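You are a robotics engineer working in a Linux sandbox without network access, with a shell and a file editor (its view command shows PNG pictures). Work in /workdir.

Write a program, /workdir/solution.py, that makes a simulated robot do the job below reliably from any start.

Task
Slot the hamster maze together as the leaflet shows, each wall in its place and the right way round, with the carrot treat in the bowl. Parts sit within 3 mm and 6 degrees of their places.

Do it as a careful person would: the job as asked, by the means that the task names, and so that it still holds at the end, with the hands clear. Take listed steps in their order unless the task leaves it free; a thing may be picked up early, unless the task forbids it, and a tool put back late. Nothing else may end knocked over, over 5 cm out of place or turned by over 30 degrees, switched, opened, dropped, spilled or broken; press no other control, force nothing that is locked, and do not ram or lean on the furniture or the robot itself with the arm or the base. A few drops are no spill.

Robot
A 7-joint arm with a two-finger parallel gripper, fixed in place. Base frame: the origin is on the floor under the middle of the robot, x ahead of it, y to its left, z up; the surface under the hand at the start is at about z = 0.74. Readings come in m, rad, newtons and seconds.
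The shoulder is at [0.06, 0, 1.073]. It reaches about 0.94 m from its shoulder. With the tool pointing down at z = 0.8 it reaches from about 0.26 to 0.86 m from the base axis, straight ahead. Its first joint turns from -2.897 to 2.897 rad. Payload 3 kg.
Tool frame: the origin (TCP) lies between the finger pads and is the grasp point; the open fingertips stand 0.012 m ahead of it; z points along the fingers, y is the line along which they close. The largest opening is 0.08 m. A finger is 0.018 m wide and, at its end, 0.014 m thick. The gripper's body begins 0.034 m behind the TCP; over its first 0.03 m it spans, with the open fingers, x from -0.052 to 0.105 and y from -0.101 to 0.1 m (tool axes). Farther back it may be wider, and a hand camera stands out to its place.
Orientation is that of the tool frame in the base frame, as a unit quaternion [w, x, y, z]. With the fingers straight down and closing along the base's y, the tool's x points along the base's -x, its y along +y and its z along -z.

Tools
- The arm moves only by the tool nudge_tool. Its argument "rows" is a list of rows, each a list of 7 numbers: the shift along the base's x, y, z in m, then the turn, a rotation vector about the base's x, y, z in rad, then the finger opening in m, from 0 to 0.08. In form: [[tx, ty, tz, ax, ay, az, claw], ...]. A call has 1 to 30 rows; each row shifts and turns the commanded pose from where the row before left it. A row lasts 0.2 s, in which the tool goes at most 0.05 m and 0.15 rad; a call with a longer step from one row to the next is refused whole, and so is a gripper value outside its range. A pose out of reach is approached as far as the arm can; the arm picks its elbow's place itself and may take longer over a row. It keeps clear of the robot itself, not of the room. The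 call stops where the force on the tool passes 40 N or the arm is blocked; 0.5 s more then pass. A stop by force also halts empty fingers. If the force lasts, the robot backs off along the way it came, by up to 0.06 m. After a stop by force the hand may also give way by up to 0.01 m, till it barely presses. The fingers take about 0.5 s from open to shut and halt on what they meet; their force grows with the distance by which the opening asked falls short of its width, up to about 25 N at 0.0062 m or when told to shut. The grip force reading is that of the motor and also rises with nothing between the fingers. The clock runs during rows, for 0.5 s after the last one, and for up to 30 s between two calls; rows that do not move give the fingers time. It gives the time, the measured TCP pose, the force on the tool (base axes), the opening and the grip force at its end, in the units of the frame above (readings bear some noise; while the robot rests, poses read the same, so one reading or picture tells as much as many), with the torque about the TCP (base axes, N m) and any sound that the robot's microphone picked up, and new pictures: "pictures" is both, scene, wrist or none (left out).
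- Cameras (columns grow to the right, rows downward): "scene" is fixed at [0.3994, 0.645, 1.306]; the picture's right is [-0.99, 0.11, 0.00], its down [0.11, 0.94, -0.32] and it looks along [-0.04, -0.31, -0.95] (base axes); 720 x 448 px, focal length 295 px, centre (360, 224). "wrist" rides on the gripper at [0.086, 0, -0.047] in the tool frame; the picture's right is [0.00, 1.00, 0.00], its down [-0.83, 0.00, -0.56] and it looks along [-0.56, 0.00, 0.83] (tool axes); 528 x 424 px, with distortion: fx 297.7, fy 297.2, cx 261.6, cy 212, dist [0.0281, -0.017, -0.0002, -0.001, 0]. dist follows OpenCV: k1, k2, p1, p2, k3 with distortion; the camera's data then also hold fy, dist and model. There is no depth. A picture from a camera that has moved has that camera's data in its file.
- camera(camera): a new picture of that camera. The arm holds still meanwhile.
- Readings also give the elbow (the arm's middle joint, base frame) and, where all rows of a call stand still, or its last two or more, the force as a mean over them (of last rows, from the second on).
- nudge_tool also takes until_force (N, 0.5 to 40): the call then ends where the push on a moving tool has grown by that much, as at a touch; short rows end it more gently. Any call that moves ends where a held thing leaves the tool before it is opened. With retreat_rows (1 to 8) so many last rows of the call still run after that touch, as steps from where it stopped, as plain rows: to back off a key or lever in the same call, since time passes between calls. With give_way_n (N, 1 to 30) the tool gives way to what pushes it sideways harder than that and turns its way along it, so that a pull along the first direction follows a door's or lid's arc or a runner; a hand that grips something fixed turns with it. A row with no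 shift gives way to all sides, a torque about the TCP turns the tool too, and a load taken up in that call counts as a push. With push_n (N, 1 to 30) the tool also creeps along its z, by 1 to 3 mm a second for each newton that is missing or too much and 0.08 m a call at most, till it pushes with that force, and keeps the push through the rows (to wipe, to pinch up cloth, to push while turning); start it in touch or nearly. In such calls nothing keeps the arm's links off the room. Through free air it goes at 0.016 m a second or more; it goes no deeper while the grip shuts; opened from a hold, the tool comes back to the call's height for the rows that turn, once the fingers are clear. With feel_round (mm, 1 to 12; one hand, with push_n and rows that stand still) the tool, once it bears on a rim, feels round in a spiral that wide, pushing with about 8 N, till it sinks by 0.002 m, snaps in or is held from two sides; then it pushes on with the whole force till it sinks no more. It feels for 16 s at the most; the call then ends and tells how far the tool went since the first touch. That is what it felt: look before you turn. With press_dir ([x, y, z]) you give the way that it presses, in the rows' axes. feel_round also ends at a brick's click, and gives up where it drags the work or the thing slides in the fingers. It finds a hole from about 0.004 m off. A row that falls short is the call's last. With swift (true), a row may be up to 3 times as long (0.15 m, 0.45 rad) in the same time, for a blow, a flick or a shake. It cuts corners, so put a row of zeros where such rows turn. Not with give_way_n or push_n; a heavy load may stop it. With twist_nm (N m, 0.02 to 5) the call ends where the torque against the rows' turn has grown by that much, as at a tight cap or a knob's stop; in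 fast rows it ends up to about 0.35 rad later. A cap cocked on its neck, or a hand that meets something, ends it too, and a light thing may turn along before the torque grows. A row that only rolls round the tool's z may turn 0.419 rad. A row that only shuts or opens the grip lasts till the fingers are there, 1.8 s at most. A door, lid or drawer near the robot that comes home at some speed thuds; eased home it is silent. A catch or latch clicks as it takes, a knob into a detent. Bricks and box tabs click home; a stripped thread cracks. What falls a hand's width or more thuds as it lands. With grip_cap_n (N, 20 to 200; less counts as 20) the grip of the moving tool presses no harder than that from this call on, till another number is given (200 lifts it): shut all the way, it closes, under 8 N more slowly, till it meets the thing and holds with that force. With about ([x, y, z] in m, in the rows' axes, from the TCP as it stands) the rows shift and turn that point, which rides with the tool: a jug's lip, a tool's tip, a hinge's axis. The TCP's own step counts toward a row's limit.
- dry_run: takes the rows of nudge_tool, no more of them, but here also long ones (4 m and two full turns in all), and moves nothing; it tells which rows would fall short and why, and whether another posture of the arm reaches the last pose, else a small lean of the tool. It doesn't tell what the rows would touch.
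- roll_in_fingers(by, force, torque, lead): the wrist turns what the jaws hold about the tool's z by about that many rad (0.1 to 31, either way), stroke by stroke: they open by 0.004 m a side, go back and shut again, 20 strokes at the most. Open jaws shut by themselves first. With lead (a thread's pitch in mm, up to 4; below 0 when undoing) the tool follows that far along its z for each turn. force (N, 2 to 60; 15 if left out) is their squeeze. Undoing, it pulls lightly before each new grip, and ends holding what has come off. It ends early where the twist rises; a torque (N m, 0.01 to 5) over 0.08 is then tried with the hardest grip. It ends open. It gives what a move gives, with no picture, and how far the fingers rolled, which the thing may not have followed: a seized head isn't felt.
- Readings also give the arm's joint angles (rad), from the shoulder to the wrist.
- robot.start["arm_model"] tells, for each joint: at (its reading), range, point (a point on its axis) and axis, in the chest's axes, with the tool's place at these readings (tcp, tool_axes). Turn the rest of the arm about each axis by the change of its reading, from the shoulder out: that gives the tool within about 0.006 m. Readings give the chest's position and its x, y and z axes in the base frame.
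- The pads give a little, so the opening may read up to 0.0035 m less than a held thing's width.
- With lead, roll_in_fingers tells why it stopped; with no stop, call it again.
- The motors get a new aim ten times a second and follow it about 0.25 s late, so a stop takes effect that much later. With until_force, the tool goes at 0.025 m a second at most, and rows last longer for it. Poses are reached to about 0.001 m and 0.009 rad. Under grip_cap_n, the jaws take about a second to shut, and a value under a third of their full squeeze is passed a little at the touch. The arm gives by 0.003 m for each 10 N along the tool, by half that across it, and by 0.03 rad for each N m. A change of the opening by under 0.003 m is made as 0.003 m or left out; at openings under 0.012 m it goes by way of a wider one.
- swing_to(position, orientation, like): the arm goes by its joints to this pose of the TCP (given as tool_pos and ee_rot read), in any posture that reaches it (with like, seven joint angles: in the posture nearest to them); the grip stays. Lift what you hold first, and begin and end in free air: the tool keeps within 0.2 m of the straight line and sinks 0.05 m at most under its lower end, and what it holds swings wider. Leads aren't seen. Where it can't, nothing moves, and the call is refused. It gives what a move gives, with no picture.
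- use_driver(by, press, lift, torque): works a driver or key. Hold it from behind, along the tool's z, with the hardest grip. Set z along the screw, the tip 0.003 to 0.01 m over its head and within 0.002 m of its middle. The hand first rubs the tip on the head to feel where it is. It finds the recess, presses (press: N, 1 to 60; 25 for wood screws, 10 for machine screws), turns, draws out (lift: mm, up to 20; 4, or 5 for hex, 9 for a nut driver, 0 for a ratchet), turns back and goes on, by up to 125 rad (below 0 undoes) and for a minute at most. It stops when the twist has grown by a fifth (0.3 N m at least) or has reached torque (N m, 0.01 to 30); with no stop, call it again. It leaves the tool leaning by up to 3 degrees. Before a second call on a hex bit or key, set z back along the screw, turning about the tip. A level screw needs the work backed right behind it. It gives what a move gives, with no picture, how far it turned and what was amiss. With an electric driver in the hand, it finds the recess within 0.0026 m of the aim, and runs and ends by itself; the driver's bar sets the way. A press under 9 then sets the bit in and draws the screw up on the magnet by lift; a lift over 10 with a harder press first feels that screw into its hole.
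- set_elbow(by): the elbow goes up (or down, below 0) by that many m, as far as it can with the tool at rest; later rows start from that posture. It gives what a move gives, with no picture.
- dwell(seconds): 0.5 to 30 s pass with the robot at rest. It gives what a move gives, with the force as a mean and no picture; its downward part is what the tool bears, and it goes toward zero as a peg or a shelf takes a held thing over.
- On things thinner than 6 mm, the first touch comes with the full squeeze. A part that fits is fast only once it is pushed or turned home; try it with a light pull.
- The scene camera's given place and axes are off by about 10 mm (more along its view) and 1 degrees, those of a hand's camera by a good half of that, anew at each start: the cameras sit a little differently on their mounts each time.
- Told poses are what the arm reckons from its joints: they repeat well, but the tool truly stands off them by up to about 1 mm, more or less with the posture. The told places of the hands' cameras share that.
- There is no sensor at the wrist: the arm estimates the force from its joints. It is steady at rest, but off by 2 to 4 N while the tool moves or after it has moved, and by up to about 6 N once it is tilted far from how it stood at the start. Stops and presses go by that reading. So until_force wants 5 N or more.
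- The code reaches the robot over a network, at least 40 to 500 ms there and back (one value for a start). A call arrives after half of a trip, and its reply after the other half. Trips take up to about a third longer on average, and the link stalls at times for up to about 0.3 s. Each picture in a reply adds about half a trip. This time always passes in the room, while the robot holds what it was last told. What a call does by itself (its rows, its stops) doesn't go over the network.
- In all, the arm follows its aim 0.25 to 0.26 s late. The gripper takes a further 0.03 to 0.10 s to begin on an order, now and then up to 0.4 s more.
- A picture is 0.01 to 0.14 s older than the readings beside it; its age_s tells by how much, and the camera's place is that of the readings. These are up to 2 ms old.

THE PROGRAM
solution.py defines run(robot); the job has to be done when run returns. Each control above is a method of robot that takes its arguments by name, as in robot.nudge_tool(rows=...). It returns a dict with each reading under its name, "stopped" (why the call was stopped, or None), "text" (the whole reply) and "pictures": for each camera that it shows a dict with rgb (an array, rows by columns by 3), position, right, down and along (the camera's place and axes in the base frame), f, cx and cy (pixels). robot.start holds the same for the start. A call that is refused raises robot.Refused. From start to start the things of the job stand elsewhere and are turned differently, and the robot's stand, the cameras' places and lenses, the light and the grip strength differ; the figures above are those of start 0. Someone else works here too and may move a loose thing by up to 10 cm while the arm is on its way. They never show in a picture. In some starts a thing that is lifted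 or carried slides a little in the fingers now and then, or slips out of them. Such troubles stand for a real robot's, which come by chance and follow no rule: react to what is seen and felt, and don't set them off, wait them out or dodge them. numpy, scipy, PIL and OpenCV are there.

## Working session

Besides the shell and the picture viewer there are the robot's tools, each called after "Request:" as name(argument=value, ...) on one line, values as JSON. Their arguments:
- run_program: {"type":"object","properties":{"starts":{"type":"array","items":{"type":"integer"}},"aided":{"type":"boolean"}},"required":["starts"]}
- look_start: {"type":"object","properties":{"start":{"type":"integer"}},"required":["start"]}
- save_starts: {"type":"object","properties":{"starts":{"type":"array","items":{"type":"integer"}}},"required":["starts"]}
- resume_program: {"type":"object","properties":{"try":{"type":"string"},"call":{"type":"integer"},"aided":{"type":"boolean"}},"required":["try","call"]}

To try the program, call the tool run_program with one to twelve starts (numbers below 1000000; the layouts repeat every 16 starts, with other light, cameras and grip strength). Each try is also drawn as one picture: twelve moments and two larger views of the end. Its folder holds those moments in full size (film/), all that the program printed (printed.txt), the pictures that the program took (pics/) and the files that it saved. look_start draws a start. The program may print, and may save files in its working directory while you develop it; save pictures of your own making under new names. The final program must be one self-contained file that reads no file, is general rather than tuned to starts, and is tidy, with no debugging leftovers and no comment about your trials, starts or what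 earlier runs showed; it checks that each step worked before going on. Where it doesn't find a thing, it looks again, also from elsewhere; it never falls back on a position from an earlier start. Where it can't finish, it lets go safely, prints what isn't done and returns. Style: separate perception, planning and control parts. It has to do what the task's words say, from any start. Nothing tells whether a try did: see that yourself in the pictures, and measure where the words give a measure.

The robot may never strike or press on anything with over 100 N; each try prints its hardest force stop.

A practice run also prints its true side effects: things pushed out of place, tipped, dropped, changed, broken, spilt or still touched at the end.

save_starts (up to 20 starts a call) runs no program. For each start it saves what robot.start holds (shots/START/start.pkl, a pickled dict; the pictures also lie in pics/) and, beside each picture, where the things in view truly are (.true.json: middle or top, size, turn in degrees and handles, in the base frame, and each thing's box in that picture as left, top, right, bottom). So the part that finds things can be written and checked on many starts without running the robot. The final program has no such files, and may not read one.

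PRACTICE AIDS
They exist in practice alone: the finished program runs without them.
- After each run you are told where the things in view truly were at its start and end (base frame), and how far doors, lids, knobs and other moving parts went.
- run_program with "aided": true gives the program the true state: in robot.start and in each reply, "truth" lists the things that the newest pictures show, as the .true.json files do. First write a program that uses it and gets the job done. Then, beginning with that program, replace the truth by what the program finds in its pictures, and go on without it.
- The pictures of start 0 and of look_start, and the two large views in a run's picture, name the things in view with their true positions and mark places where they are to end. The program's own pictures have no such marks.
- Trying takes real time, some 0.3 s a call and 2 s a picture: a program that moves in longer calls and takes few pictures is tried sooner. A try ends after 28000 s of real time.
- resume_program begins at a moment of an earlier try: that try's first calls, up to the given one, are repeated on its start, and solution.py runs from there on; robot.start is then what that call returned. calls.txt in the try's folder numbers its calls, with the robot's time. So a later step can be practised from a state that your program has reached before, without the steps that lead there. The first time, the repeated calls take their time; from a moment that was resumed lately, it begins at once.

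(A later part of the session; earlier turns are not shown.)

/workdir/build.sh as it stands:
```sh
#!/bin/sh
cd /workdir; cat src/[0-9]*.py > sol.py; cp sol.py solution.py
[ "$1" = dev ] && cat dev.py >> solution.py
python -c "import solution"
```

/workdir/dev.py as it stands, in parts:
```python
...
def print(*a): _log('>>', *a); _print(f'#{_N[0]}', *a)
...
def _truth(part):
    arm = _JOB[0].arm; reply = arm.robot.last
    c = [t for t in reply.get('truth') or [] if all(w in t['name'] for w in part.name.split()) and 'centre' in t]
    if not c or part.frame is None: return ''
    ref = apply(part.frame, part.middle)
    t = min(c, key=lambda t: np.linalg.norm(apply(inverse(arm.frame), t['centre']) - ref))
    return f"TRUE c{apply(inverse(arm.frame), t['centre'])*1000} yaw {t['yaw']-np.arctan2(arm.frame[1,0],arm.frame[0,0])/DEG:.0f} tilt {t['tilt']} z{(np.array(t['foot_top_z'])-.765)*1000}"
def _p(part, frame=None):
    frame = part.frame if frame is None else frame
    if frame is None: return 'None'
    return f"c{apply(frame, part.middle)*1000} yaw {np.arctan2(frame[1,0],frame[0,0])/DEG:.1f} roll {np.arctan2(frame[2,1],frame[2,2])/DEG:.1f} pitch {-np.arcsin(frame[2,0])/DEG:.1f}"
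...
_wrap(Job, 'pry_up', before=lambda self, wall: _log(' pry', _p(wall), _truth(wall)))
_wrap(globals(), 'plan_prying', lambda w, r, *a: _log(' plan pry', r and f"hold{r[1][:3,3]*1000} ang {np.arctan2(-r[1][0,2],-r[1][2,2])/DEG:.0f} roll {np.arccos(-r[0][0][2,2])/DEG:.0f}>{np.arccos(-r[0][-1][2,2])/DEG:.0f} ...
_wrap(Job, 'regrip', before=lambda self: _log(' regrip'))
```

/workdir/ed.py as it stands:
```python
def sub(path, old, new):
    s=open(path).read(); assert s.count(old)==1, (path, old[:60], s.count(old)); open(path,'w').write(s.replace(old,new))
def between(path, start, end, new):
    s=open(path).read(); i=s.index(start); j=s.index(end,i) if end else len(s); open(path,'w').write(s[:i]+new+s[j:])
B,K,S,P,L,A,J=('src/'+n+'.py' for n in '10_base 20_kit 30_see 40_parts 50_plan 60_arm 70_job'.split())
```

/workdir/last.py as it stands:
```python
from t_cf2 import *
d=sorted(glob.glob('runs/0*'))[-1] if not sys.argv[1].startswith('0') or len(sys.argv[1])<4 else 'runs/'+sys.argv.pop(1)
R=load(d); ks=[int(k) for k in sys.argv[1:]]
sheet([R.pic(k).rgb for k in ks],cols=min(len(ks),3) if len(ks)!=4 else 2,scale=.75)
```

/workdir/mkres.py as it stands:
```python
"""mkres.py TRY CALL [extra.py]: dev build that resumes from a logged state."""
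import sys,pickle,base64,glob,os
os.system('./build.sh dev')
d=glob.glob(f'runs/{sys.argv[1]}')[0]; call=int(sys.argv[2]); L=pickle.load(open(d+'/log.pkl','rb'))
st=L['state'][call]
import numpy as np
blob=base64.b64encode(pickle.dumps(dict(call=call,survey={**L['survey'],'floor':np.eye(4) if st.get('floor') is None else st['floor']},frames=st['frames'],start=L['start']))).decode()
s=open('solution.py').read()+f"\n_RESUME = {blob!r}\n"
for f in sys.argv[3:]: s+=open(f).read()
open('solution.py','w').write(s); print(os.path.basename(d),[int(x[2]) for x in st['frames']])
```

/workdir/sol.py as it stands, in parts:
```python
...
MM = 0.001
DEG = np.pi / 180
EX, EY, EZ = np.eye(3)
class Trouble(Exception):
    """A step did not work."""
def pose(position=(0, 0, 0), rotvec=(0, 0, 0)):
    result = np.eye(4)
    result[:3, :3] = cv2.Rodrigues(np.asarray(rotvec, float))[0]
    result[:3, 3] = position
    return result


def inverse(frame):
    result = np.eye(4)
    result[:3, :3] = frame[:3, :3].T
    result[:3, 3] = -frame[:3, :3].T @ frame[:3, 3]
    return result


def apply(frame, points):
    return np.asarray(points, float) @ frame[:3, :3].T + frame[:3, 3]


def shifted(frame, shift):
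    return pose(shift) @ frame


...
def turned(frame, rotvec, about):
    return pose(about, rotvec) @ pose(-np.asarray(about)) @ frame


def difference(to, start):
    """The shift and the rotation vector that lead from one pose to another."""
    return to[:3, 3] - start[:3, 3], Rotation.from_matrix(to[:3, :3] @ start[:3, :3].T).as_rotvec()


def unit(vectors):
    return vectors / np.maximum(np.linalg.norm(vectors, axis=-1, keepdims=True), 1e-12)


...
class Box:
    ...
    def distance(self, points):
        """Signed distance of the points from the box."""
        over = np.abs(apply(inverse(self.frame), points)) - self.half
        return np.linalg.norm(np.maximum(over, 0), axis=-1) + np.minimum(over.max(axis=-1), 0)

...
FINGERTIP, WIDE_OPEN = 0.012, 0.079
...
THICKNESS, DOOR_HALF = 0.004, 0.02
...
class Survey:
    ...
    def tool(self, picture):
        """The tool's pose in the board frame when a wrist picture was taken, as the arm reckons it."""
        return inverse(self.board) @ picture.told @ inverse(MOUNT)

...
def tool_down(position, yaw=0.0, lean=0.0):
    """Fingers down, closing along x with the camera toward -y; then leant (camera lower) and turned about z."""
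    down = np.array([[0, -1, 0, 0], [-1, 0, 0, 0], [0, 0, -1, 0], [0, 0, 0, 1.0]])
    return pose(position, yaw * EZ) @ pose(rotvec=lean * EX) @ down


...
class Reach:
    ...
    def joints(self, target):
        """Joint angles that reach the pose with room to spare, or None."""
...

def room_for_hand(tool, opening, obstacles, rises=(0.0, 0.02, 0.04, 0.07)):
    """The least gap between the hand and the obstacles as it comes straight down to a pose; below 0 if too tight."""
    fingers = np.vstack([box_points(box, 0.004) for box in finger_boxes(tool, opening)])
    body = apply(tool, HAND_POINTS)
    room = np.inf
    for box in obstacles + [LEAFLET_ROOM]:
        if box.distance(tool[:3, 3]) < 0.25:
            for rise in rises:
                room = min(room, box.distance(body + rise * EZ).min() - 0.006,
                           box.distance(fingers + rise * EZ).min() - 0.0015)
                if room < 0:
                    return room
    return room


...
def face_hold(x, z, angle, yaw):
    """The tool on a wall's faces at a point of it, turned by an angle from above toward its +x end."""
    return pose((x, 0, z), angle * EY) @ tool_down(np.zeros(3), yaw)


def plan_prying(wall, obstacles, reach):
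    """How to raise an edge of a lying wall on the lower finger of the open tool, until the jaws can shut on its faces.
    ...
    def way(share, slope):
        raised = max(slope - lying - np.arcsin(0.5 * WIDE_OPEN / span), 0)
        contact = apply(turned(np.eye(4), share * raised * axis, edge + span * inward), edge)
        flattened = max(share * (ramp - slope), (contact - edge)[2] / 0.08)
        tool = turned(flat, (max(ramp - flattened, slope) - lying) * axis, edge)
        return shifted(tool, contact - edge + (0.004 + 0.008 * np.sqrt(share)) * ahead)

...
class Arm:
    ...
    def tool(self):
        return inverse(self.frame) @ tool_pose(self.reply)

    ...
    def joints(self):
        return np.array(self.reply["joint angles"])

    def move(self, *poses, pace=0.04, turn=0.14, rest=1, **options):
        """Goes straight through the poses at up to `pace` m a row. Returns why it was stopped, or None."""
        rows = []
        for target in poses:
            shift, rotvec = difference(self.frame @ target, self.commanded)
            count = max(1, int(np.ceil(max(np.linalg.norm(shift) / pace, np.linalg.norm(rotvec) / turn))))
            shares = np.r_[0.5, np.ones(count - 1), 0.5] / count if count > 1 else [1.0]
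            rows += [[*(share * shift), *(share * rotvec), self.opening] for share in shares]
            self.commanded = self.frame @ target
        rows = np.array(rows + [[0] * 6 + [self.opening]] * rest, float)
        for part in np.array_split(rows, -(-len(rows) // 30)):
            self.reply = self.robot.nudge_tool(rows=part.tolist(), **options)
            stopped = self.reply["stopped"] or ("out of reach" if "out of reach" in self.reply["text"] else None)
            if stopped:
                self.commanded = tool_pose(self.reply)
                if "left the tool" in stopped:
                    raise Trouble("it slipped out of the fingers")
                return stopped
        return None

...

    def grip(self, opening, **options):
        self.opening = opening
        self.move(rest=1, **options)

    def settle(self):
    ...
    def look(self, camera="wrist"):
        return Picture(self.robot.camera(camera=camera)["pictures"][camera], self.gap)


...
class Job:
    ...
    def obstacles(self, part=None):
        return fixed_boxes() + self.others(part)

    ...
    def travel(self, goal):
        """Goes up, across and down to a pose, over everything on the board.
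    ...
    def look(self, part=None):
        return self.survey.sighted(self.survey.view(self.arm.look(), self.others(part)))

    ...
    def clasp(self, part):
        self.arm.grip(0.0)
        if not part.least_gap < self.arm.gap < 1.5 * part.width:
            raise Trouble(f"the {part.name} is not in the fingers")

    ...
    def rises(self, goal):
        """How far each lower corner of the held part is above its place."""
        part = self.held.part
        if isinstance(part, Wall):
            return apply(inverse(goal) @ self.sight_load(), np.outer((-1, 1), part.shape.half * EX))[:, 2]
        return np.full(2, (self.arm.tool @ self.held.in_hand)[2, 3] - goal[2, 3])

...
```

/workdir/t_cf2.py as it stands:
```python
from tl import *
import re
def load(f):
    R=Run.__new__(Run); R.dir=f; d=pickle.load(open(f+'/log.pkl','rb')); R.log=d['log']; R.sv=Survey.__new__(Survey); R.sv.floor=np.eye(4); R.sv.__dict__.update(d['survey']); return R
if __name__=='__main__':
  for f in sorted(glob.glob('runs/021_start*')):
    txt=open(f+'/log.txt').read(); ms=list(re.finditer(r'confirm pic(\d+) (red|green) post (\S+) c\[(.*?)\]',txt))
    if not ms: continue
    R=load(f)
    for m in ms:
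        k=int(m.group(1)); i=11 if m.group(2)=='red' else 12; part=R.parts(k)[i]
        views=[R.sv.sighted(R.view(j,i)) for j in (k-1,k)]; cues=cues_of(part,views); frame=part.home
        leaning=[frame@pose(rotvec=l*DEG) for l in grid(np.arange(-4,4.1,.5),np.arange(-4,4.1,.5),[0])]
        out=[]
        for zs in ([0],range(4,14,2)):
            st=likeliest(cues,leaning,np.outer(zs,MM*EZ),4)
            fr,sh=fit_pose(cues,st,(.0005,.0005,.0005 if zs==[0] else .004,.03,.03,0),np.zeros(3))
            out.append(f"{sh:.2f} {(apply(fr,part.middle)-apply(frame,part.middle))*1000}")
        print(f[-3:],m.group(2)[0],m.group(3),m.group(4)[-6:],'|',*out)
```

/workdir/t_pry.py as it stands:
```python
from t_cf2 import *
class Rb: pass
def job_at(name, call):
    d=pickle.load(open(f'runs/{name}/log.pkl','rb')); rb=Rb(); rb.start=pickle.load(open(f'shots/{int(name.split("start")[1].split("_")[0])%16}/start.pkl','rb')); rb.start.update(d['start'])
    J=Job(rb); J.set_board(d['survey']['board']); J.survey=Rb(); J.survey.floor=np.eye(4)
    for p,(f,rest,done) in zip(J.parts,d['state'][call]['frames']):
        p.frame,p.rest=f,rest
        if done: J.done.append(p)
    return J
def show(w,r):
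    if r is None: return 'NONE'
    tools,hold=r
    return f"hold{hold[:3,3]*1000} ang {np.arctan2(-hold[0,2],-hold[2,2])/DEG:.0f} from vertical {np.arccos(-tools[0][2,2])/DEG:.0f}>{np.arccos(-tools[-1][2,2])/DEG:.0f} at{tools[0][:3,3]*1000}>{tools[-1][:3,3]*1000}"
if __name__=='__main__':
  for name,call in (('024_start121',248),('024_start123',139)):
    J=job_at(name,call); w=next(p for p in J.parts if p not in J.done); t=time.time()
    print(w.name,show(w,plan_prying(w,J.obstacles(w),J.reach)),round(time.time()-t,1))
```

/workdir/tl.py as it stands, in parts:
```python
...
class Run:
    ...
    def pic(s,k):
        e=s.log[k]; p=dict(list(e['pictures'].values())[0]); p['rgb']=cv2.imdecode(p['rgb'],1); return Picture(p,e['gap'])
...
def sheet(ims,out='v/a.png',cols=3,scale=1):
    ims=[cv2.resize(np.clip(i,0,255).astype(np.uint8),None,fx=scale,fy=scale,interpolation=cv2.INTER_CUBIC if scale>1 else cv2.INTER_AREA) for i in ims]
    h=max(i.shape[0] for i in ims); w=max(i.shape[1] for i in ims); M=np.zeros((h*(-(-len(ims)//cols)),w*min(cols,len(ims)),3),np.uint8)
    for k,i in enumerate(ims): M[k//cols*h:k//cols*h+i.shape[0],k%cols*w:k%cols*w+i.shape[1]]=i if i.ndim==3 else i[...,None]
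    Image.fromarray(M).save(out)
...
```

View /workdir/runs/027_start123/film.png

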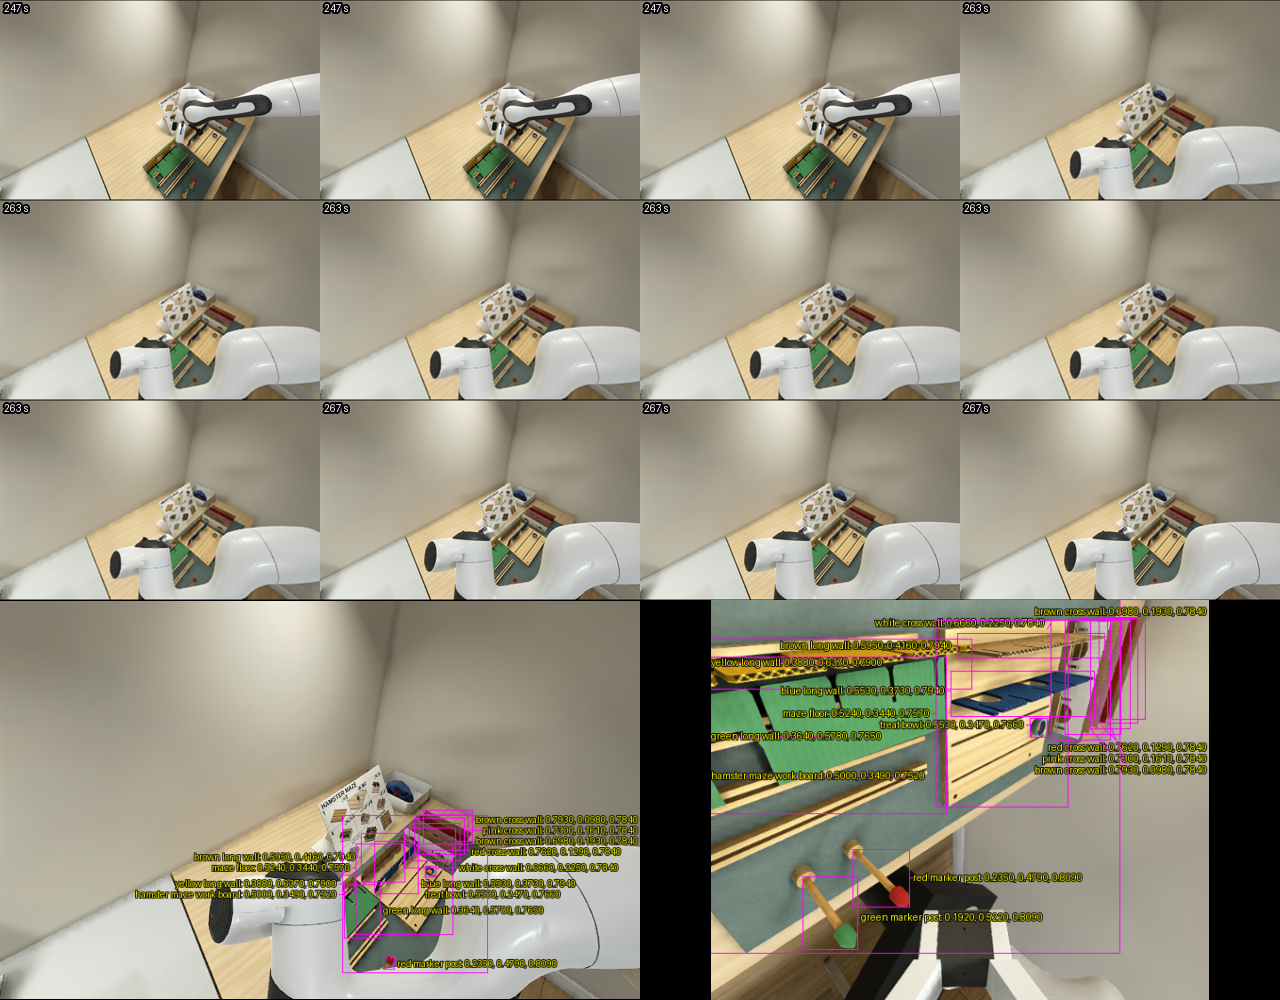

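```bash
cd /workdir; cut -c1-200 runs/027_start123/log.txt; python last.py 0 1
```

```text
 plan pry hold[-134.    0.   41.] ang -90 roll 35>45 at[-427.    54.    21.7]
   #140 nudge t255 at[-427.2   55.7   61.2] off[-0.2  1.7 -0.6] [-0.  -0.1  0.1] F[0.2 0.8 0.1] gap 79.2 q3 0.38 
   #141 nudge t256 at[-427.1   53.3   62.1] off[-0.2 -0.8  0.3] [-0.  -0.1  0.1] F[ 0.9  1.8 -0.7] gap 79.2 q3 0.38 
   #142 nudge t260 at[-411.8   52.9   21.5] off[-0.1 -0.9 -0.3] [ 0.1 -0.1  0.1] F[-0.7 -0.  -0.2] gap 79.2 q3 0.36 
>> [-411.8   52.9   21.5] TRUE c[-310.4   52.9   -0. ] yaw 0 tilt 90 z[-2.  2.]
   #144 nudge t263 at[-355.6   54.2  185.1] off[ 0.6 -0.3 -0.1] [-0.2 -0.1  0. ] F[ 0.7  2.1 -0.6] gap 79.2 q3 0.32 
>> [-355.6   54.2  185.1] TRUE c[-278.5   52.2   -0. ] yaw 0 tilt 90 z[-2.  2.]
   #146 nudge t264 at[-355.8   54.1  184.8] off[ 0.4 -0.4 -0.4] [-0.2 -0.1  0. ] F[ 0.7  2.1 -0.8] gap 0.0 q3 0.32 
>> 0.0 TRUE c[-278.5   52.2   -0. ] yaw 0 tilt 90 z[-2.  2.]
   #148 nudge t266 at[-355.9   54.1  235.1] off[ 0.3 -0.4 -0.1] [-0.2 -0.1  0. ] F[ 0.3  0.4 -0.7] gap 0.0 q3 0.32 
>> 0.0 TRUE c[-278.5   52.2   -0. ] yaw 0 tilt 90 z[-2.  2.]
>> Not in place: green long wall, yellow long wall, white cross wall, red cross wall, brown cross wall, brown cross wall, pink cross wall, red post, green post.
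```

View /workdir/v/a.png

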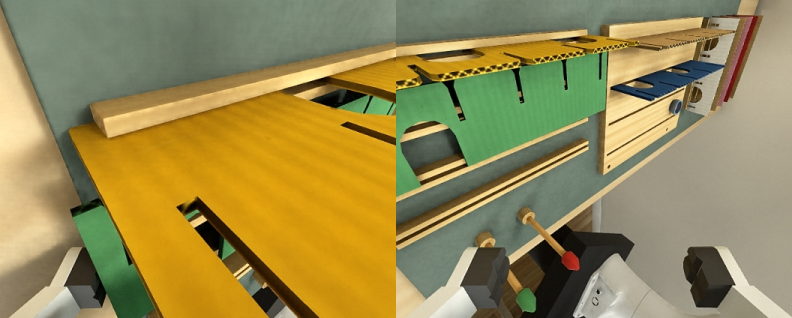

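```bash
cd /workdir
python - <<'E'
from ed import *
between(L,"def plan_prying","def plan_regrip",'''def plan_prying(wall, obstacles, reach):
    """How to get the lower finger of the sloping tool under an edge of a lying wall, so that the jaws can pinch it.

    The finger slopes by `ramp`, and `catch` of it gets under the edge. The wall comes into line with the fingers as
    they rise. Returns the tool's poses (beside the edge, under it, and rising) and the hold that results, or None.
    """
    def feasible(tool, opening, rises=(0.0,)):
        return room_for_hand(tool, opening, obstacles, rises) >= 0 and reach.joints(tool) is not None

    shape, up = wall.shape, wall.frame[:3, 1] * np.sign(wall.frame[2, 1])
    edges = [(abs(x) / 0.1, x, shape.height, 0.0, shape.height) for x in shape.bays]
    edges += [(1 + abs(z) / 20, side * shape.half, shape.height / 2 + z * MM, side * 90 * DEG, 2 * shape.half)
              for side, z in product((-1, 1), range(-21, 22, 7))]
    candidates = product(edges, (90 * DEG, -90 * DEG), np.array([0, 15, -15, 30, -30]) * DEG,
                         np.array([55, 62, 70]) * DEG, np.array([15, 11, 8, 6, 4]) * MM)
    for (_, x, z, angle, span), yaw, lean, ramp, catch in sorted(
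            candidates, key=lambda c: c[0][0] + abs(c[2]) / (15 * DEG) + c[3] / (10 * DEG) + 0.016 / c[4]):
        hold = face_hold(x, z, angle + lean, yaw) @ pose((catch - FINGERTIP) * EZ)
        inward = (wall.frame @ face_hold(x, z, angle, yaw))[:3, 2]
        edge, axis = apply(wall.frame, (x, 0, z)) - up * THICKNESS / 2, np.cross(up, inward)
        skew, ahead = ramp + np.arcsin(inward[2]), unit(inward * (1, 1, 0))
        under = turned(shifted(wall.frame @ hold, up * (WIDE_OPEN - THICKNESS) / 2 + 0.003 * ahead), skew * axis, edge)
        beside = shifted(under, -(0.009 + catch * np.cos(ramp)) * ahead)
        if skew > 0 and feasible(under, WIDE_OPEN) and feasible(beside, WIDE_OPEN, (0.0, 0.02, 0.04, 0.07)):
            pivot = under[:3, 3] * (1, 1, 0) + edge[2] * EZ + span * inward
            arc = [shifted(under, turned(under, share * skew * axis, pivot)[:3, 3] - under[:3, 3]) for share in np.arange(1, 7) / 6]
            if all(feasible(tool, 0.02) for tool in arc):
                return [beside, under] + arc, hold
    return None


''')
between(J,"        (beside, *way), hold = plan","        wall.frame = arm.tool @ inverse(hold)",'''        (beside, under, *arc), hold = plan
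        arm.opening, self.latest = WIDE_OPEN, {}
        self.travel(shifted(beside, 0.04 * EZ))
        miss = difference(arm.aim, self.look(wall).tool)[0]
        if arm.move(shifted(beside, miss), shifted(under, miss), pace=0.008, until_force=8):
            raise Trouble(f"the fingers met something at the {wall.name}")
        arm.grip(0.0)
        arm.move(*arc, pace=0.02)
        self.clasp(wall)
''')
E
cat > d_pry.py <<'E'

def _diag(self):
    wall = next(p for p in self.parts if p not in self.done); arm = self.arm
    (beside, under, *way), hold = plan_prying(wall, self.obstacles(wall), self.reach)
    arm.opening = WIDE_OPEN
    self.travel(shifted(beside, 0.04 * EZ))
    arm.move(beside, under, pace=0.008, until_force=8); arm.look(); print(arm.tool[:3, 3] * 1000, _truth(wall))
    arm.grip(0); arm.look(); print(arm.gap, _truth(wall))
    arm.move(*way[:2], pace=0.02, rest=0); arm.look(); print(arm.gap, arm.tool[:3, 3] * 1000, _truth(wall))
    arm.move(*way[2:], pace=0.02, rest=0); arm.look(); print(arm.gap, arm.tool[:3, 3] * 1000, _truth(wall))
    wall.frame = arm.tool @ inverse(hold); print(_p(wall))
Job.build = _diag
E
./build.sh; python t_pry.py; python mkres.py 024_start123 139 d_pry.py
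```

```text
brown cross wall hold[-109.    0.   14.] ang -90 from vertical 20>20 at[206.41 -49.92  17.25]>[202.12 112.07 201.14] 2.3
green long wall hold[-134.    0.   41.] ang -90 from vertical 35>35 at[-429.24   54.01   19.26]>[-283.27   54.22  228.35] 0.1
024_start123 [1, 1, 1, 1, 0, 0, 0, 0, 0, 0, 0, 0, 0]
```

Request:
resume_program(try="024_start123", call=139, aided=true)

```text
start 123: the program ran to its end; ended at 267 s after 9 calls; force stops 0; side effects: none; picture: runs/028_start123/film.png
truly, at the start (base frame, m): green long wall middle [0.317, 0.566, 0.79], turned -45.0 degrees; yellow long wall middle [0.388, 0.637, 0.79], turned -45.0 degrees; blue long wall middle [0.282, 0.531, 0.79], turned -45.0 degrees; brown long wall middle [0.353, 0.602, 0.79], turned -45.0 degrees; brown cross wall middle [0.698, 0.193, 0.784], turned -45.0 degrees; red cross wall middle [0.762, 0.129, 0.784], turned -45.0 degrees; white cross wall middle [0.666, 0.225, 0.784], turned -45.0 degrees; pink cross wall middle [0.73, 0.161, 0.784], turned -45.0 degrees; brown cross wall middle [0.793, 0.098, 0.784], turned -45.0 degrees; green marker post middle [0.192, 0.522, 0.809], turned -45.0 degrees; red marker post middle [0.235, 0.479, 0.809], turned -45.0 degrees; treat bowl middle [0.256, 0.433, 0.762], turned -34.0 degrees; carrot treat middle [0.477, 0.153, 0.756], turned -30.0 degrees; maze floor middle [0.524, 0.344, 0.757], turned -45.0 degrees
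truly, at the end (base frame, m): green long wall middle [0.362, 0.583, 0.765], turned -45.0 degrees; yellow long wall middle [0.391, 0.635, 0.79], turned -45.0 degrees; blue long wall middle [0.555, 0.371, 0.794], turned -45.0 degrees; brown long wall middle [0.597, 0.414, 0.794], turned -45.0 degrees; brown cross wall middle [0.7, 0.191, 0.784], turned -45.0 degrees; red cross wall middle [0.763, 0.127, 0.784], turned -45.0 degrees; white cross wall middle [0.668, 0.223, 0.784], turned -45.0 degrees; pink cross wall middle [0.732, 0.159, 0.784], turned -45.0 degrees; brown cross wall middle [0.795, 0.095, 0.784], turned -45.0 degrees; green marker post middle [0.195, 0.52, 0.809], turned -45.0 degrees; red marker post middle [0.237, 0.478, 0.809], turned -45.0 degrees; treat bowl middle [0.555, 0.245, 0.766], turned -113.0 degrees; carrot treat middle [0.555, 0.243, 0.765], turned -45.0 degrees; hamster maze work board middle [0.502, 0.346, 0.752], turned -45.0 degrees; maze floor middle [0.526, 0.342, 0.757], turned -45.0 degrees; leaflet middle [0.767, 0.503, 0.873], turned -40.0 degrees
#142 [-413.5   54.2   18.5] TRUE c[-314.6   52.9   -0. ] yaw 0 tilt 90 z[-2.  2.]
#144 0.0 TRUE c[-283.5   54.3   -0. ] yaw 0 tilt 90 z[-2.  2.]
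#146 0.0 [-393.5   54.2  101.5] TRUE c[-283.5   54.3   -0. ] yaw 0 tilt 90 z[-2.  2.]
#148 0.0 [-282.7   53.8  227.8] TRUE c[-283.5   54.3   -0. ] yaw 0 tilt 90 z[-2.  2.]
#148 c[-205.7   52.3  118.1] yaw -1.1 roll -91.3 pitch 54.9
#148 Not in place: green long wall, yellow long wall, white cross wall, red cross wall, brown cross wall, brown cross wall, pink cross wall, red post, green post.
calls [] pics 4 real 22
```

```bash
cd /workdir; cut -c1-200 runs/028_start123/log.txt | grep -v '>>'; python - <<'E'
from t_cf2 import *
R=load('runs/028_start123')
sheet([cv2.resize(R.pic(k).rgb[150:,:400],None,fx=1.5,fy=1.5) for k in (0,1)],cols=2,scale=1)
E
```

```text
 plan pry hold[-134.    0.   41.] ang -90 roll 35>35 at[-429.2   54.    19.3]
   #140 nudge t255 at[-428.7   53.7   58.8] off[ 0.6 -0.3 -0.5] [-0.3 -0.1  0.1] F[ 0.1  1.1 -0.4] gap 79.2 q3 0.38 
   #141 nudge t258 at[-413.5   54.2   18.5] off[ 0.5  0.3 -0.8] [-0.3 -0.1  0.1] F[-0.5  0.6 -0.9] gap 79.2 q3 0.36 
   #143 nudge t260 at[-413.7   54.2   19.1] off[ 0.2  0.3 -0.2] [-0.3  0.   0.3] F[-0.6  0.7  0.6] gap 0.0 q3 0.36 
   #145 nudge t262 at[-393.5   54.2  101.5] off[ 0.4 -0.  -0.5] [-0.3  0.   0.3] F[ 0.3  1.8 -0.4] gap 0.0 q3 0.39 
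   #147 nudge t267 at[-282.7   53.8  227.8] off[ 0.6 -0.4 -0.6] [-0.4 -0.1  0.3] F[ 0.  -0.3 -0.7] gap 0.0 q3 0.42 
```

View /workdir/v/a.png

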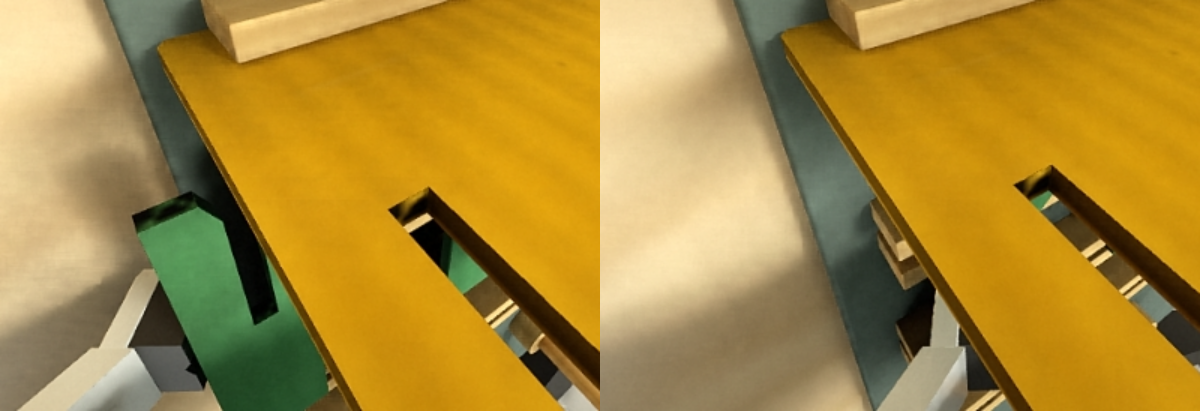

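```bash
cd /workdir
python - <<'E'
from ed import *
between(L,"def plan_prying","def plan_regrip",'''def plan_prying(wall, obstacles, reach):
    """How to raise an edge of a lying wall on the lower finger of the open tool, so that the jaws can pinch it.

    The finger slopes by `ramp` as `catch` of it gets under the edge, and flattens to `slope` as it rises. Pinched, the
    wall comes into line with the fingers as they go on up. Returns the tool's poses for each of these three steps
    and the hold that results, or None.
    """
    def feasible(tool, opening=WIDE_OPEN, rises=(0.0,)):
        return room_for_hand(tool, opening, obstacles, rises, 0.004) >= 0 and reach.joints(tool) is not None

    def swung(tool, angle, point):
        """The tool, shifted as a point of the wall is when that turns about its far edge."""
        return shifted(tool, apply(turned(np.eye(4), angle * axis, edge + span * inward), point) - point)

    shape, up = wall.shape, wall.frame[:3, 1] * np.sign(wall.frame[2, 1])
    edges = [(abs(x) / 0.1, x, shape.height, 0.0, shape.height) for x in shape.bays]
    edges += [(1 + abs(z) / 20, side * shape.half, shape.height / 2 + z * MM, side * 90 * DEG, 2 * shape.half)
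              for side, z in product((-1, 1), range(-21, 22, 7))]
    candidates = product(edges, (90 * DEG, -90 * DEG), np.array([0, 15, -15, 30, -30]) * DEG,
                         np.array([35, 45, 50, 55]) * DEG, np.array([15, 12, 9]) * MM)
    for (_, x, z, angle, span), yaw, lean, ramp, catch in sorted(
            candidates, key=lambda c: c[0][0] + abs(c[2]) / (15 * DEG) + c[3] / (10 * DEG) + 0.03 / c[4]):
        hold = face_hold(x, z, angle + lean, yaw) @ pose((catch - FINGERTIP) * EZ)
        inward = (wall.frame @ face_hold(x, z, angle, yaw))[:3, 2]
        edge, axis = apply(wall.frame, (x, 0, z)) - up * THICKNESS / 2, np.cross(up, inward)
        lying, ahead = np.arcsin(-inward[2]), unit(inward * (1, 1, 0))
        under = turned(shifted(wall.frame @ hold, up * (WIDE_OPEN - THICKNESS) / 2 + 0.003 * ahead), (ramp - lying) * axis, edge)
        beside = shifted(under, -(0.009 + catch * np.cos(ramp)) * ahead)
        if ramp < lying or not (feasible(under) and feasible(beside, rises=(0.0, 0.02, 0.04, 0.07))):
            continue
        for slope in np.arange(30 * DEG, min(ramp, 45 * DEG) + DEG, 5 * DEG):
            raised = 0.08 * (ramp - slope) / span
            flattening = [swung(turned(under, share * (slope - ramp) * axis, edge), share * raised, edge) for share in (0.3, 0.65, 1)]
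            rising = [swung(flattening[-1], share * (slope - lying - raised), edge) for share in np.arange(1, 6) / 5]
            if all(map(feasible, flattening)) and all(feasible(tool, 0.02) for tool in flattening[-1:] + rising):
                return [beside, under], flattening, rising, hold
    return None


''')
sub(L,"rises=(0.0, 0.02, 0.04, 0.07)):\n    \"\"\"The least","rises=(0.0, 0.02, 0.04, 0.07), margin=0.006):\n    \"\"\"The least")
sub(L,"box.distance(body + rise * EZ).min() - 0.006","box.distance(body + rise * EZ).min() - margin")
between(J,"        (beside, under, *arc), hold = plan","        wall.frame = arm.tool @ inverse(hold)",'''        reaching, flattening, rising, hold = plan
        arm.opening, self.latest = WIDE_OPEN, {}
        self.travel(shifted(reaching[0], 0.04 * EZ))
        miss = difference(arm.aim, self.look(wall).tool)[0]
        if arm.move(*(shifted(tool, miss) for tool in reaching), pace=0.008, until_force=8):
            raise Trouble(f"the fingers met something at the {wall.name}")
        arm.move(*(shifted(tool, miss) for tool in flattening), rest=0)
        arm.grip(0.0)
        arm.move(*rising, pace=0.03)
        self.clasp(wall)
''')
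sub('t_pry.py',"tools,hold=r","tools,hold=r[0]+r[1],r[3]")
sub('dev.py',"""hold{r[1][:3,3]*1000} ang {np.arctan2(-r[1][0,2],-r[1][2,2])/DEG:.0f} roll {np.arccos(-r[0][0][2,2])/DEG:.0f}>{np.arccos(-r[0][-1][2,2])/DEG:.0f}""","""hold{r[3][:3,3]*1000} ang {np.arctan2(-r[3][0,2],-r[3][2,2])/DEG:.0f} roll {np.arccos(-r[0][0][2,2])/DEG:.0f}>{np.arccos(-r[1][-1][2,2])/DEG:.0f}""")
E
cat > d_pry.py <<'E'

def _diag(self):
    wall = next(p for p in self.parts if p not in self.done); arm = self.arm
    a, b, way, hold = plan_prying(wall, self.obstacles(wall), self.reach)
    arm.opening = WIDE_OPEN
    self.travel(shifted(a[0], 0.04 * EZ))
    arm.move(*a, pace=0.008, until_force=8); arm.look(); print(arm.tool[:3, 3] * 1000, _truth(wall))
    arm.move(*b, rest=0); arm.look(); print(arm.tool[:3, 3] * 1000, _truth(wall))
    arm.grip(0); arm.look(); print(arm.gap, _truth(wall))
    arm.move(*way[:2], pace=0.03, rest=0); arm.look(); print(arm.gap, arm.tool[:3, 3] * 1000, _truth(wall))
    arm.move(*way[2:], pace=0.03, rest=0); arm.look(); print(arm.gap, arm.tool[:3, 3] * 1000, _truth(wall))
    wall.frame = arm.tool @ inverse(hold); print(_p(wall))
Job.build = _diag
E
./build.sh; python t_pry.py; python - <<'E'
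from t_pry import *
J=job_at('024_start123',139); print(J.reach.low,J.reach.high)
w=next(p for p in J.parts if p not in J.done); print(w.frame.round(3))
r=plan_prying(w,J.obstacles(w),J.reach)
for t in r[0]+r[1]+r[2]: print(J.reach.joints(t).round(2))
E
python mkres.py 024_start123 139 d_pry.py
```

```text
brown cross wall NONE 2.0
green long wall hold[-133.    0.   34.] ang -90 from vertical 35>45 at[-429.29   47.     18.48]>[-417.07   47.03   38.05] 0.9
[-2.76 -1.63 -2.76  0.7  -2.66 -0.43 -3.5 ] [2.76 1.63 2.76 2.92 2.66 2.97 1.93]
[[ 1.    0.    0.01 -0.32]
 [-0.01 -0.01  1.    0.01]
 [ 0.   -1.   -0.01  0.  ]
 [ 0.    0.    0.    1.  ]]
[ 1.42  1.18  0.    0.94 -0.48  1.44 -2.34]
[ 1.4   1.12  0.    1.04 -0.49  1.4  -2.33]
[ 1.41  1.16  0.    0.97 -0.52  1.47 -2.33]
[ 1.43  1.2   0.    0.88 -0.55  1.56 -2.34]
[ 1.45  1.27  0.    0.75 -0.59  1.66 -2.36]
[ 1.45  1.17  0.    0.83 -0.59  1.67 -2.37]
[ 1.44  1.07  0.    0.93 -0.59  1.68 -2.38]
[ 1.42  0.97  0.    1.01 -0.6   1.68 -2.4 ]
[ 1.4   0.87  0.    1.1  -0.61  1.68 -2.42]
[ 1.38  0.78  0.    1.19 -0.62  1.67 -2.45]
024_start123 [1, 1, 1, 1, 0, 0, 0, 0, 0, 0, 0, 0, 0]
```

Request:
resume_program(try="024_start123", call=139, aided=true)

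```text
start 123: the program ran to its end; ended at 268 s after 11 calls; force stops 0; side effects: none; picture: runs/029_start123/film.png
truly, at the start (base frame, m): green long wall middle [0.317, 0.566, 0.79], turned -45.0 degrees; yellow long wall middle [0.388, 0.637, 0.79], turned -45.0 degrees; blue long wall middle [0.282, 0.531, 0.79], turned -45.0 degrees; brown long wall middle [0.353, 0.602, 0.79], turned -45.0 degrees; brown cross wall middle [0.698, 0.193, 0.784], turned -45.0 degrees; red cross wall middle [0.762, 0.129, 0.784], turned -45.0 degrees; white cross wall middle [0.666, 0.225, 0.784], turned -45.0 degrees; pink cross wall middle [0.73, 0.161, 0.784], turned -45.0 degrees; brown cross wall middle [0.793, 0.098, 0.784], turned -45.0 degrees; green marker post middle [0.192, 0.522, 0.809], turned -45.0 degrees; red marker post middle [0.235, 0.479, 0.809], turned -45.0 degrees; treat bowl middle [0.256, 0.433, 0.762], turned -34.0 degrees; carrot treat middle [0.477, 0.153, 0.756], turned -30.0 degrees; maze floor middle [0.524, 0.344, 0.757], turned -45.0 degrees
truly, at the end (base frame, m): green long wall middle [0.366, 0.579, 0.765], turned -45.0 degrees; yellow long wall middle [0.388, 0.637, 0.79], turned -45.0 degrees; blue long wall middle [0.553, 0.373, 0.794], turned -45.0 degrees; brown long wall middle [0.595, 0.416, 0.794], turned -45.0 degrees; brown cross wall middle [0.698, 0.193, 0.784], turned -45.0 degrees; red cross wall middle [0.762, 0.129, 0.784], turned -45.0 degrees; white cross wall middle [0.666, 0.225, 0.784], turned -45.0 degrees; pink cross wall middle [0.73, 0.161, 0.784], turned -45.0 degrees; brown cross wall middle [0.793, 0.098, 0.784], turned -45.0 degrees; green marker post middle [0.192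, 0.522, 0.809], turned -45.0 degrees; red marker post middle [0.235, 0.479, 0.809], turned -45.0 degrees; treat bowl middle [0.553, 0.247, 0.766], turned -113.0 degrees; hamster maze work board middle [0.5, 0.349, 0.752], turned -45.0 degrees; maze floor middle [0.524, 0.344, 0.757], turned -45.0 degrees
#142 [-413.9   46.7   18.7] TRUE c[-314.6   52.9   -0. ] yaw 0 tilt 90 z[-2.  2.]
#144 [-418.    47.1   38. ] TRUE c[-309.7   53.6    4. ] yaw 0 tilt 90 z[-2. 11.]
#146 0.0 TRUE c[-277.8   54.3   -0. ] yaw 0 tilt 90 z[-2.  2.]
#148 0.0 [-406.3   47.   114.5] TRUE c[-277.8   54.3   -0. ] yaw 0 tilt 90 z[-2.  2.]
#150 0.0 [-349.1   47.2  215.8] TRUE c[-277.8   54.3   -0. ] yaw 0 tilt 90 z[-2.  2.]
#150 c[-255.1   52.9  121.5] yaw -0.8 roll -90.7 pitch 45.1
#150 Not in place: green long wall, yellow long wall, white cross wall, red cross wall, brown cross wall, brown cross wall, pink cross wall, red post, green post.
calls [] pics 5 real 21
```

```bash
cd /workdir; python - <<'E'
from t_cf2 import *
R=load('runs/029_start123')
sheet([cv2.resize(R.pic(k).rgb[220:,:260],None,fx=2.2,fy=2.2) for k in (0,1)],cols=2,scale=1)
E
```

```text
(no output)
```

View /workdir/v/a.png

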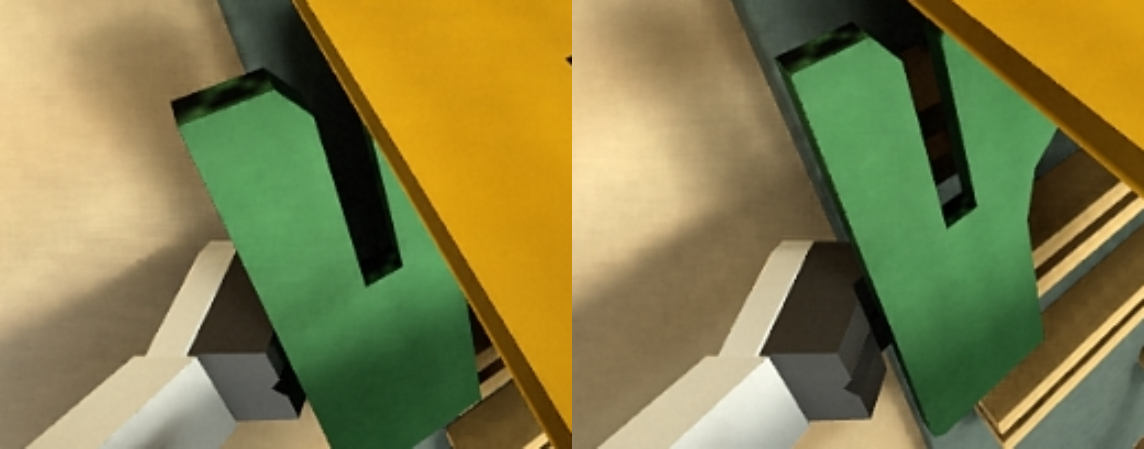

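```bash
cd /workdir; python - <<'E'
from ed import *
sub(A,'''    def move(self, *poses, pace=0.04, turn=0.14, rest=1, **options):
        """Goes straight through the poses at up to `pace` m a row. Returns why it was stopped, or None."""''',
'''    def move(self, *poses, pace=0.04, turn=0.14, rest=1, grip=None, **options):
        """Goes straight through the poses at up to `pace` m a row, and then sets the opening to `grip`, if that is given.

        Returns why it was stopped, or None.
        """''')
sub(A,"        rows = np.array(rows + [[0] * 6","        self.opening = self.opening if grip is None else grip\n        rows = np.array(rows + [[0] * 6")
sub(A,'''    def grip(self, opening, **options):
        self.opening = opening
        self.move(rest=1, **options)
''','''    def grip(self, opening):
        self.move(grip=opening)
''')
sub(J,'''for tool in flattening), rest=0)
        arm.grip(0.0)
''','''for tool in flattening), grip=0.0)
''')
sub(L,"/ 2 + 0.003 * ahead)","/ 2 + 0.006 * ahead)")
sub(L,"-(0.009 + catch * np.cos(ramp)) * ahead","-(0.012 + catch * np.cos(ramp)) * ahead")
sub(L,"for share in (0.3, 0.65, 1)]","for share in (1 / 3, 2 / 3, 1)]")
sub('d_pry.py',"    arm.move(*b, rest=0); arm.look(); print(arm.tool[:3, 3] * 1000, _truth(wall))\n    arm.grip(0);","    arm.move(*b, grip=0.0);")
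E
grep -n "grip(" src/*.py | grep -v "grip(0.0)"; ./build.sh; python t_pry.py; grep -E "locate|found|search" runs/024_start123/log.txt | tail -8 | cut -c1-200; python mkres.py 024_start123 139 d_pry.py
```

```text
src/50_plan.py:307:def plan_regrip(wall, hold, obstacles, reach):
src/60_arm.py:72:    def grip(self, opening):
src/70_job.py:325:        arm.grip(post.width + 0.009)
src/70_job.py:335:        arm.grip(max(arm.gap, part.width) + 0.009)
src/70_job.py:395:        arm.grip(min(arm.gap + 0.02, WIDE_OPEN))
src/70_job.py:469:            self.regrip()
src/70_job.py:471:    def regrip(self):
src/70_job.py:474:        plan = plan_regrip(wall, inverse(self.held.in_hand), self.obstacles(wall), self.reach)
src/70_job.py:481:        arm.grip(wall.width + 0.008)
brown cross wall NONE 2.1
green long wall hold[-136.    0.   34.] ang -90 from vertical 35>45 at[-430.57   47.01   18.48]>[-417.08   47.03   38.05] 1.5
 locate pic10 0.85 c[-251.9 -126.9   -2.4] yaw 0.0 roll 0.0 pitch 0.0
 found pic10 c[-251.9 -126.9   -2.4] yaw 0.0 roll 0.0 pitch 0.0 
 locate pic20 0.70 c[ 102.  -168.9   -8.8] yaw 15.1 roll -0.0 pitch -0.0
 found pic20 c[ 102.  -168.9   -8.8] yaw 15.1 roll -0.0 pitch -0.0 
 search pic46 c[-310.6   51.3    5.8] yaw 0.3 roll -87.0 pitch -0.1
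 locate pic48 0.71 c[-314.4   53.1    0.3] yaw -0.4 roll -90.4 pitch -0.0
 found pic48 c[-314.4   53.1    0.3] yaw -0.4 roll -90.4 pitch -0.0 
 search pic50 c[-615.9  923.6   -2.4] yaw -15.3 roll -75.5 pitch -1.8
024_start123 [1, 1, 1, 1, 0, 0, 0, 0, 0, 0, 0, 0, 0]
```

Request:
resume_program(try="024_start123", call=139, aided=true)

```text
start 123: the program ran to its end; ended at 268 s after 9 calls; force stops 0; side effects: none; picture: runs/030_start123/film.png
truly, at the start (base frame, m): green long wall middle [0.317, 0.566, 0.79], turned -45.0 degrees; yellow long wall middle [0.388, 0.637, 0.79], turned -45.0 degrees; blue long wall middle [0.282, 0.531, 0.79], turned -45.0 degrees; brown long wall middle [0.353, 0.602, 0.79], turned -45.0 degrees; brown cross wall middle [0.698, 0.193, 0.784], turned -45.0 degrees; red cross wall middle [0.762, 0.129, 0.784], turned -45.0 degrees; white cross wall middle [0.666, 0.225, 0.784], turned -45.0 degrees; pink cross wall middle [0.73, 0.161, 0.784], turned -45.0 degrees; brown cross wall middle [0.793, 0.098, 0.784], turned -45.0 degrees; green marker post middle [0.192, 0.522, 0.809], turned -45.0 degrees; red marker post middle [0.235, 0.479, 0.809], turned -45.0 degrees; treat bowl middle [0.256, 0.433, 0.762], turned -34.0 degrees; carrot treat middle [0.477, 0.153, 0.756], turned -30.0 degrees; maze floor middle [0.524, 0.344, 0.757], turned -45.0 degrees
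truly, at the end (base frame, m): green long wall middle [0.362, 0.584, 0.765], turned -45.0 degrees; yellow long wall middle [0.388, 0.637, 0.79], turned -45.0 degrees; blue long wall middle [0.553, 0.373, 0.794], turned -45.0 degrees; brown long wall middle [0.595, 0.416, 0.794], turned -45.0 degrees; brown cross wall middle [0.698, 0.193, 0.784], turned -45.0 degrees; red cross wall middle [0.762, 0.129, 0.784], turned -45.0 degrees; white cross wall middle [0.666, 0.225, 0.784], turned -45.0 degrees; pink cross wall middle [0.73, 0.161, 0.784], turned -45.0 degrees; brown cross wall middle [0.793, 0.098, 0.784], turned -45.0 degrees; green marker post middle [0.192, 0.522, 0.809], turned -45.0 degrees; red marker post middle [0.235, 0.479, 0.809], turned -45.0 degrees; treat bowl middle [0.553, 0.247, 0.766], turned -113.0 degrees; hamster maze work board middle [0.5, 0.349, 0.752], turned -45.0 degrees; maze floor middle [0.524, 0.344, 0.757], turned -45.0 degrees
#142 [-413.2   47.2   18.7] TRUE c[-313.9   53.6   -0. ] yaw -1 tilt 90 z[-2.  2.]
#144 0.0 TRUE c[-284.2   55.    -0. ] yaw 0 tilt 90 z[-2.  2.]
#146 0.0 [-405.3   47.6  115.2] TRUE c[-284.2   55.    -0. ] yaw 0 tilt 90 z[-2.  2.]
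#148 0.0 [-348.4   48.   216.2] TRUE c[-284.2   55.    -0. ] yaw 0 tilt 90 z[-2.  2.]
#148 c[-252.1   52.9  120. ] yaw -1.2 roll -91.0 pitch 44.9
#148 Not in place: green long wall, yellow long wall, white cross wall, red cross wall, brown cross wall, brown cross wall, pink cross wall, red post, green post.
calls [] pics 4 real 20
```

```bash
cd /workdir; python - <<'E'
from ed import *
sub(L,"under = turned(shifted(wall.frame @ hold, up * (WIDE_OPEN - THICKNESS) / 2 + 0.006 * ahead), (ramp - lying) * axis, edge)",
"under = shifted(turned(shifted(wall.frame @ hold, up * (WIDE_OPEN - THICKNESS) / 2), (ramp - lying) * axis, edge), 0.004 * ahead)")
sub(L,"-(0.012 + catch * np.cos(ramp)) * ahead","-(0.009 + catch * np.cos(ramp)) * ahead")
E
cat > d_pry.py <<'E'

def _diag(self):
    wall = next(p for p in self.parts if p not in self.done); arm = self.arm
    edge = np.array([-0.4476, 0.036, -0.002]); catch = 0.0135
    def tool(ramp, gap, shift):
        t = pose(edge + shift) @ pose(rotvec=-(90 - ramp) * DEG * EY) @ tool_down(np.zeros(3), np.pi)
        side = np.sign(t[2, 1])
        return t @ pose((0, side * gap / 2, catch - FINGERTIP))
    arm.opening = WIDE_OPEN
    under = tool(55, WIDE_OPEN, 0.003 * EX); beside = shifted(under, -0.016 * EX)
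    self.travel(shifted(beside, 0.04 * EZ))
    arm.move(beside, under, pace=0.008, until_force=8); arm.look(); print(arm.tool[:3, 3] * 1000, _truth(wall))
    rows = []
    for ramp, gap, shift in ((50, .079, (.003, 0, .010)), (45, .079, (.0, 0, .022)), (45, .079, (0, 0, .04)), (45, .079, (0.003, 0, .06))):
        target = arm.frame @ tool(ramp, gap, np.array(shift)); d, r = difference(target, arm.commanded); arm.commanded = target
        rows.append([*d, *r, 0.0 if rows else WIDE_OPEN])
    arm.opening = 0.0
    arm.reply = arm.robot.nudge_tool(rows=np.array(rows).tolist())
    arm.look(); print(arm.gap, arm.tool[:3, 3] * 1000, _truth(wall))
    arm.move(shifted(arm.aim, (0.03, 0, 0.1)), pace=0.03, rest=0); arm.look(); print(arm.gap, arm.tool[:3, 3] * 1000, _truth(wall))
Job.build = _diag
E
python mkres.py 024_start123 139 d_pry.py
```

```text
024_start123 [1, 1, 1, 1, 0, 0, 0, 0, 0, 0, 0, 0, 0]
```

Request:
resume_program(try="024_start123", call=139, aided=true)

```text
start 123: the program ran to its end; ended at 263 s after 7 calls; force stops 0; side effects: none; picture: runs/031_start123/film.png
truly, at the start (base frame, m): green long wall middle [0.317, 0.566, 0.79], turned -45.0 degrees; yellow long wall middle [0.388, 0.637, 0.79], turned -45.0 degrees; blue long wall middle [0.282, 0.531, 0.79], turned -45.0 degrees; brown long wall middle [0.353, 0.602, 0.79], turned -45.0 degrees; brown cross wall middle [0.698, 0.193, 0.784], turned -45.0 degrees; red cross wall middle [0.762, 0.129, 0.784], turned -45.0 degrees; white cross wall middle [0.666, 0.225, 0.784], turned -45.0 degrees; pink cross wall middle [0.73, 0.161, 0.784], turned -45.0 degrees; brown cross wall middle [0.793, 0.098, 0.784], turned -45.0 degrees; green marker post middle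 [0.192, 0.522, 0.809], turned -45.0 degrees; red marker post middle [0.235, 0.479, 0.809], turned -45.0 degrees; treat bowl middle [0.256, 0.433, 0.762], turned -34.0 degrees; carrot treat middle [0.477, 0.153, 0.756], turned -30.0 degrees; maze floor middle [0.524, 0.344, 0.757], turned -45.0 degrees
truly, at the end (base frame, m): green long wall middle [0.366, 0.58, 0.765], turned -45.0 degrees; yellow long wall middle [0.388, 0.637, 0.79], turned -45.0 degrees; blue long wall middle [0.553, 0.373, 0.794], turned -45.0 degrees; brown long wall middle [0.595, 0.416, 0.794], turned -45.0 degrees; brown cross wall middle [0.698, 0.193, 0.784], turned -45.0 degrees; red cross wall middle [0.762, 0.129, 0.784], turned -45.0 degrees; white cross wall middle [0.666, 0.225, 0.784], turned -45.0 degrees; pink cross wall middle [0.73, 0.161, 0.784], turned -45.0 degrees; brown cross wall middle [0.793, 0.098, 0.784], turned -45.0 degrees; green marker post middle [0.192, 0.522, 0.809], turned -45.0 degrees; red marker post middle [0.235, 0.479, 0.809], turned -45.0 degrees; treat bowl middle [0.553, 0.247, 0.766], turned -113.0 degrees; hamster maze work board middle [0.5, 0.349, 0.752], turned -45.0 degrees; maze floor middle [0.524, 0.344, 0.757], turned -45.0 degrees
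#142 [-411.5   36.    19.4] TRUE c[-311.8   52.9   -0. ] yaw 0 tilt 91 z[-2.  3.]
#144 0.0 [-415.1   36.    84.3] TRUE c[-278.5   55.    -0. ] yaw 0 tilt 90 z[-2.  2.]
#146 0.0 [-385.3   36.3  184.5] TRUE c[-278.5   55.    -0. ] yaw 0 tilt 90 z[-2.  2.]
#146 Not in place: green long wall, yellow long wall, white cross wall, red cross wall, brown cross wall, brown cross wall, pink cross wall, red post, green post.
calls [] pics 3 real 16
```

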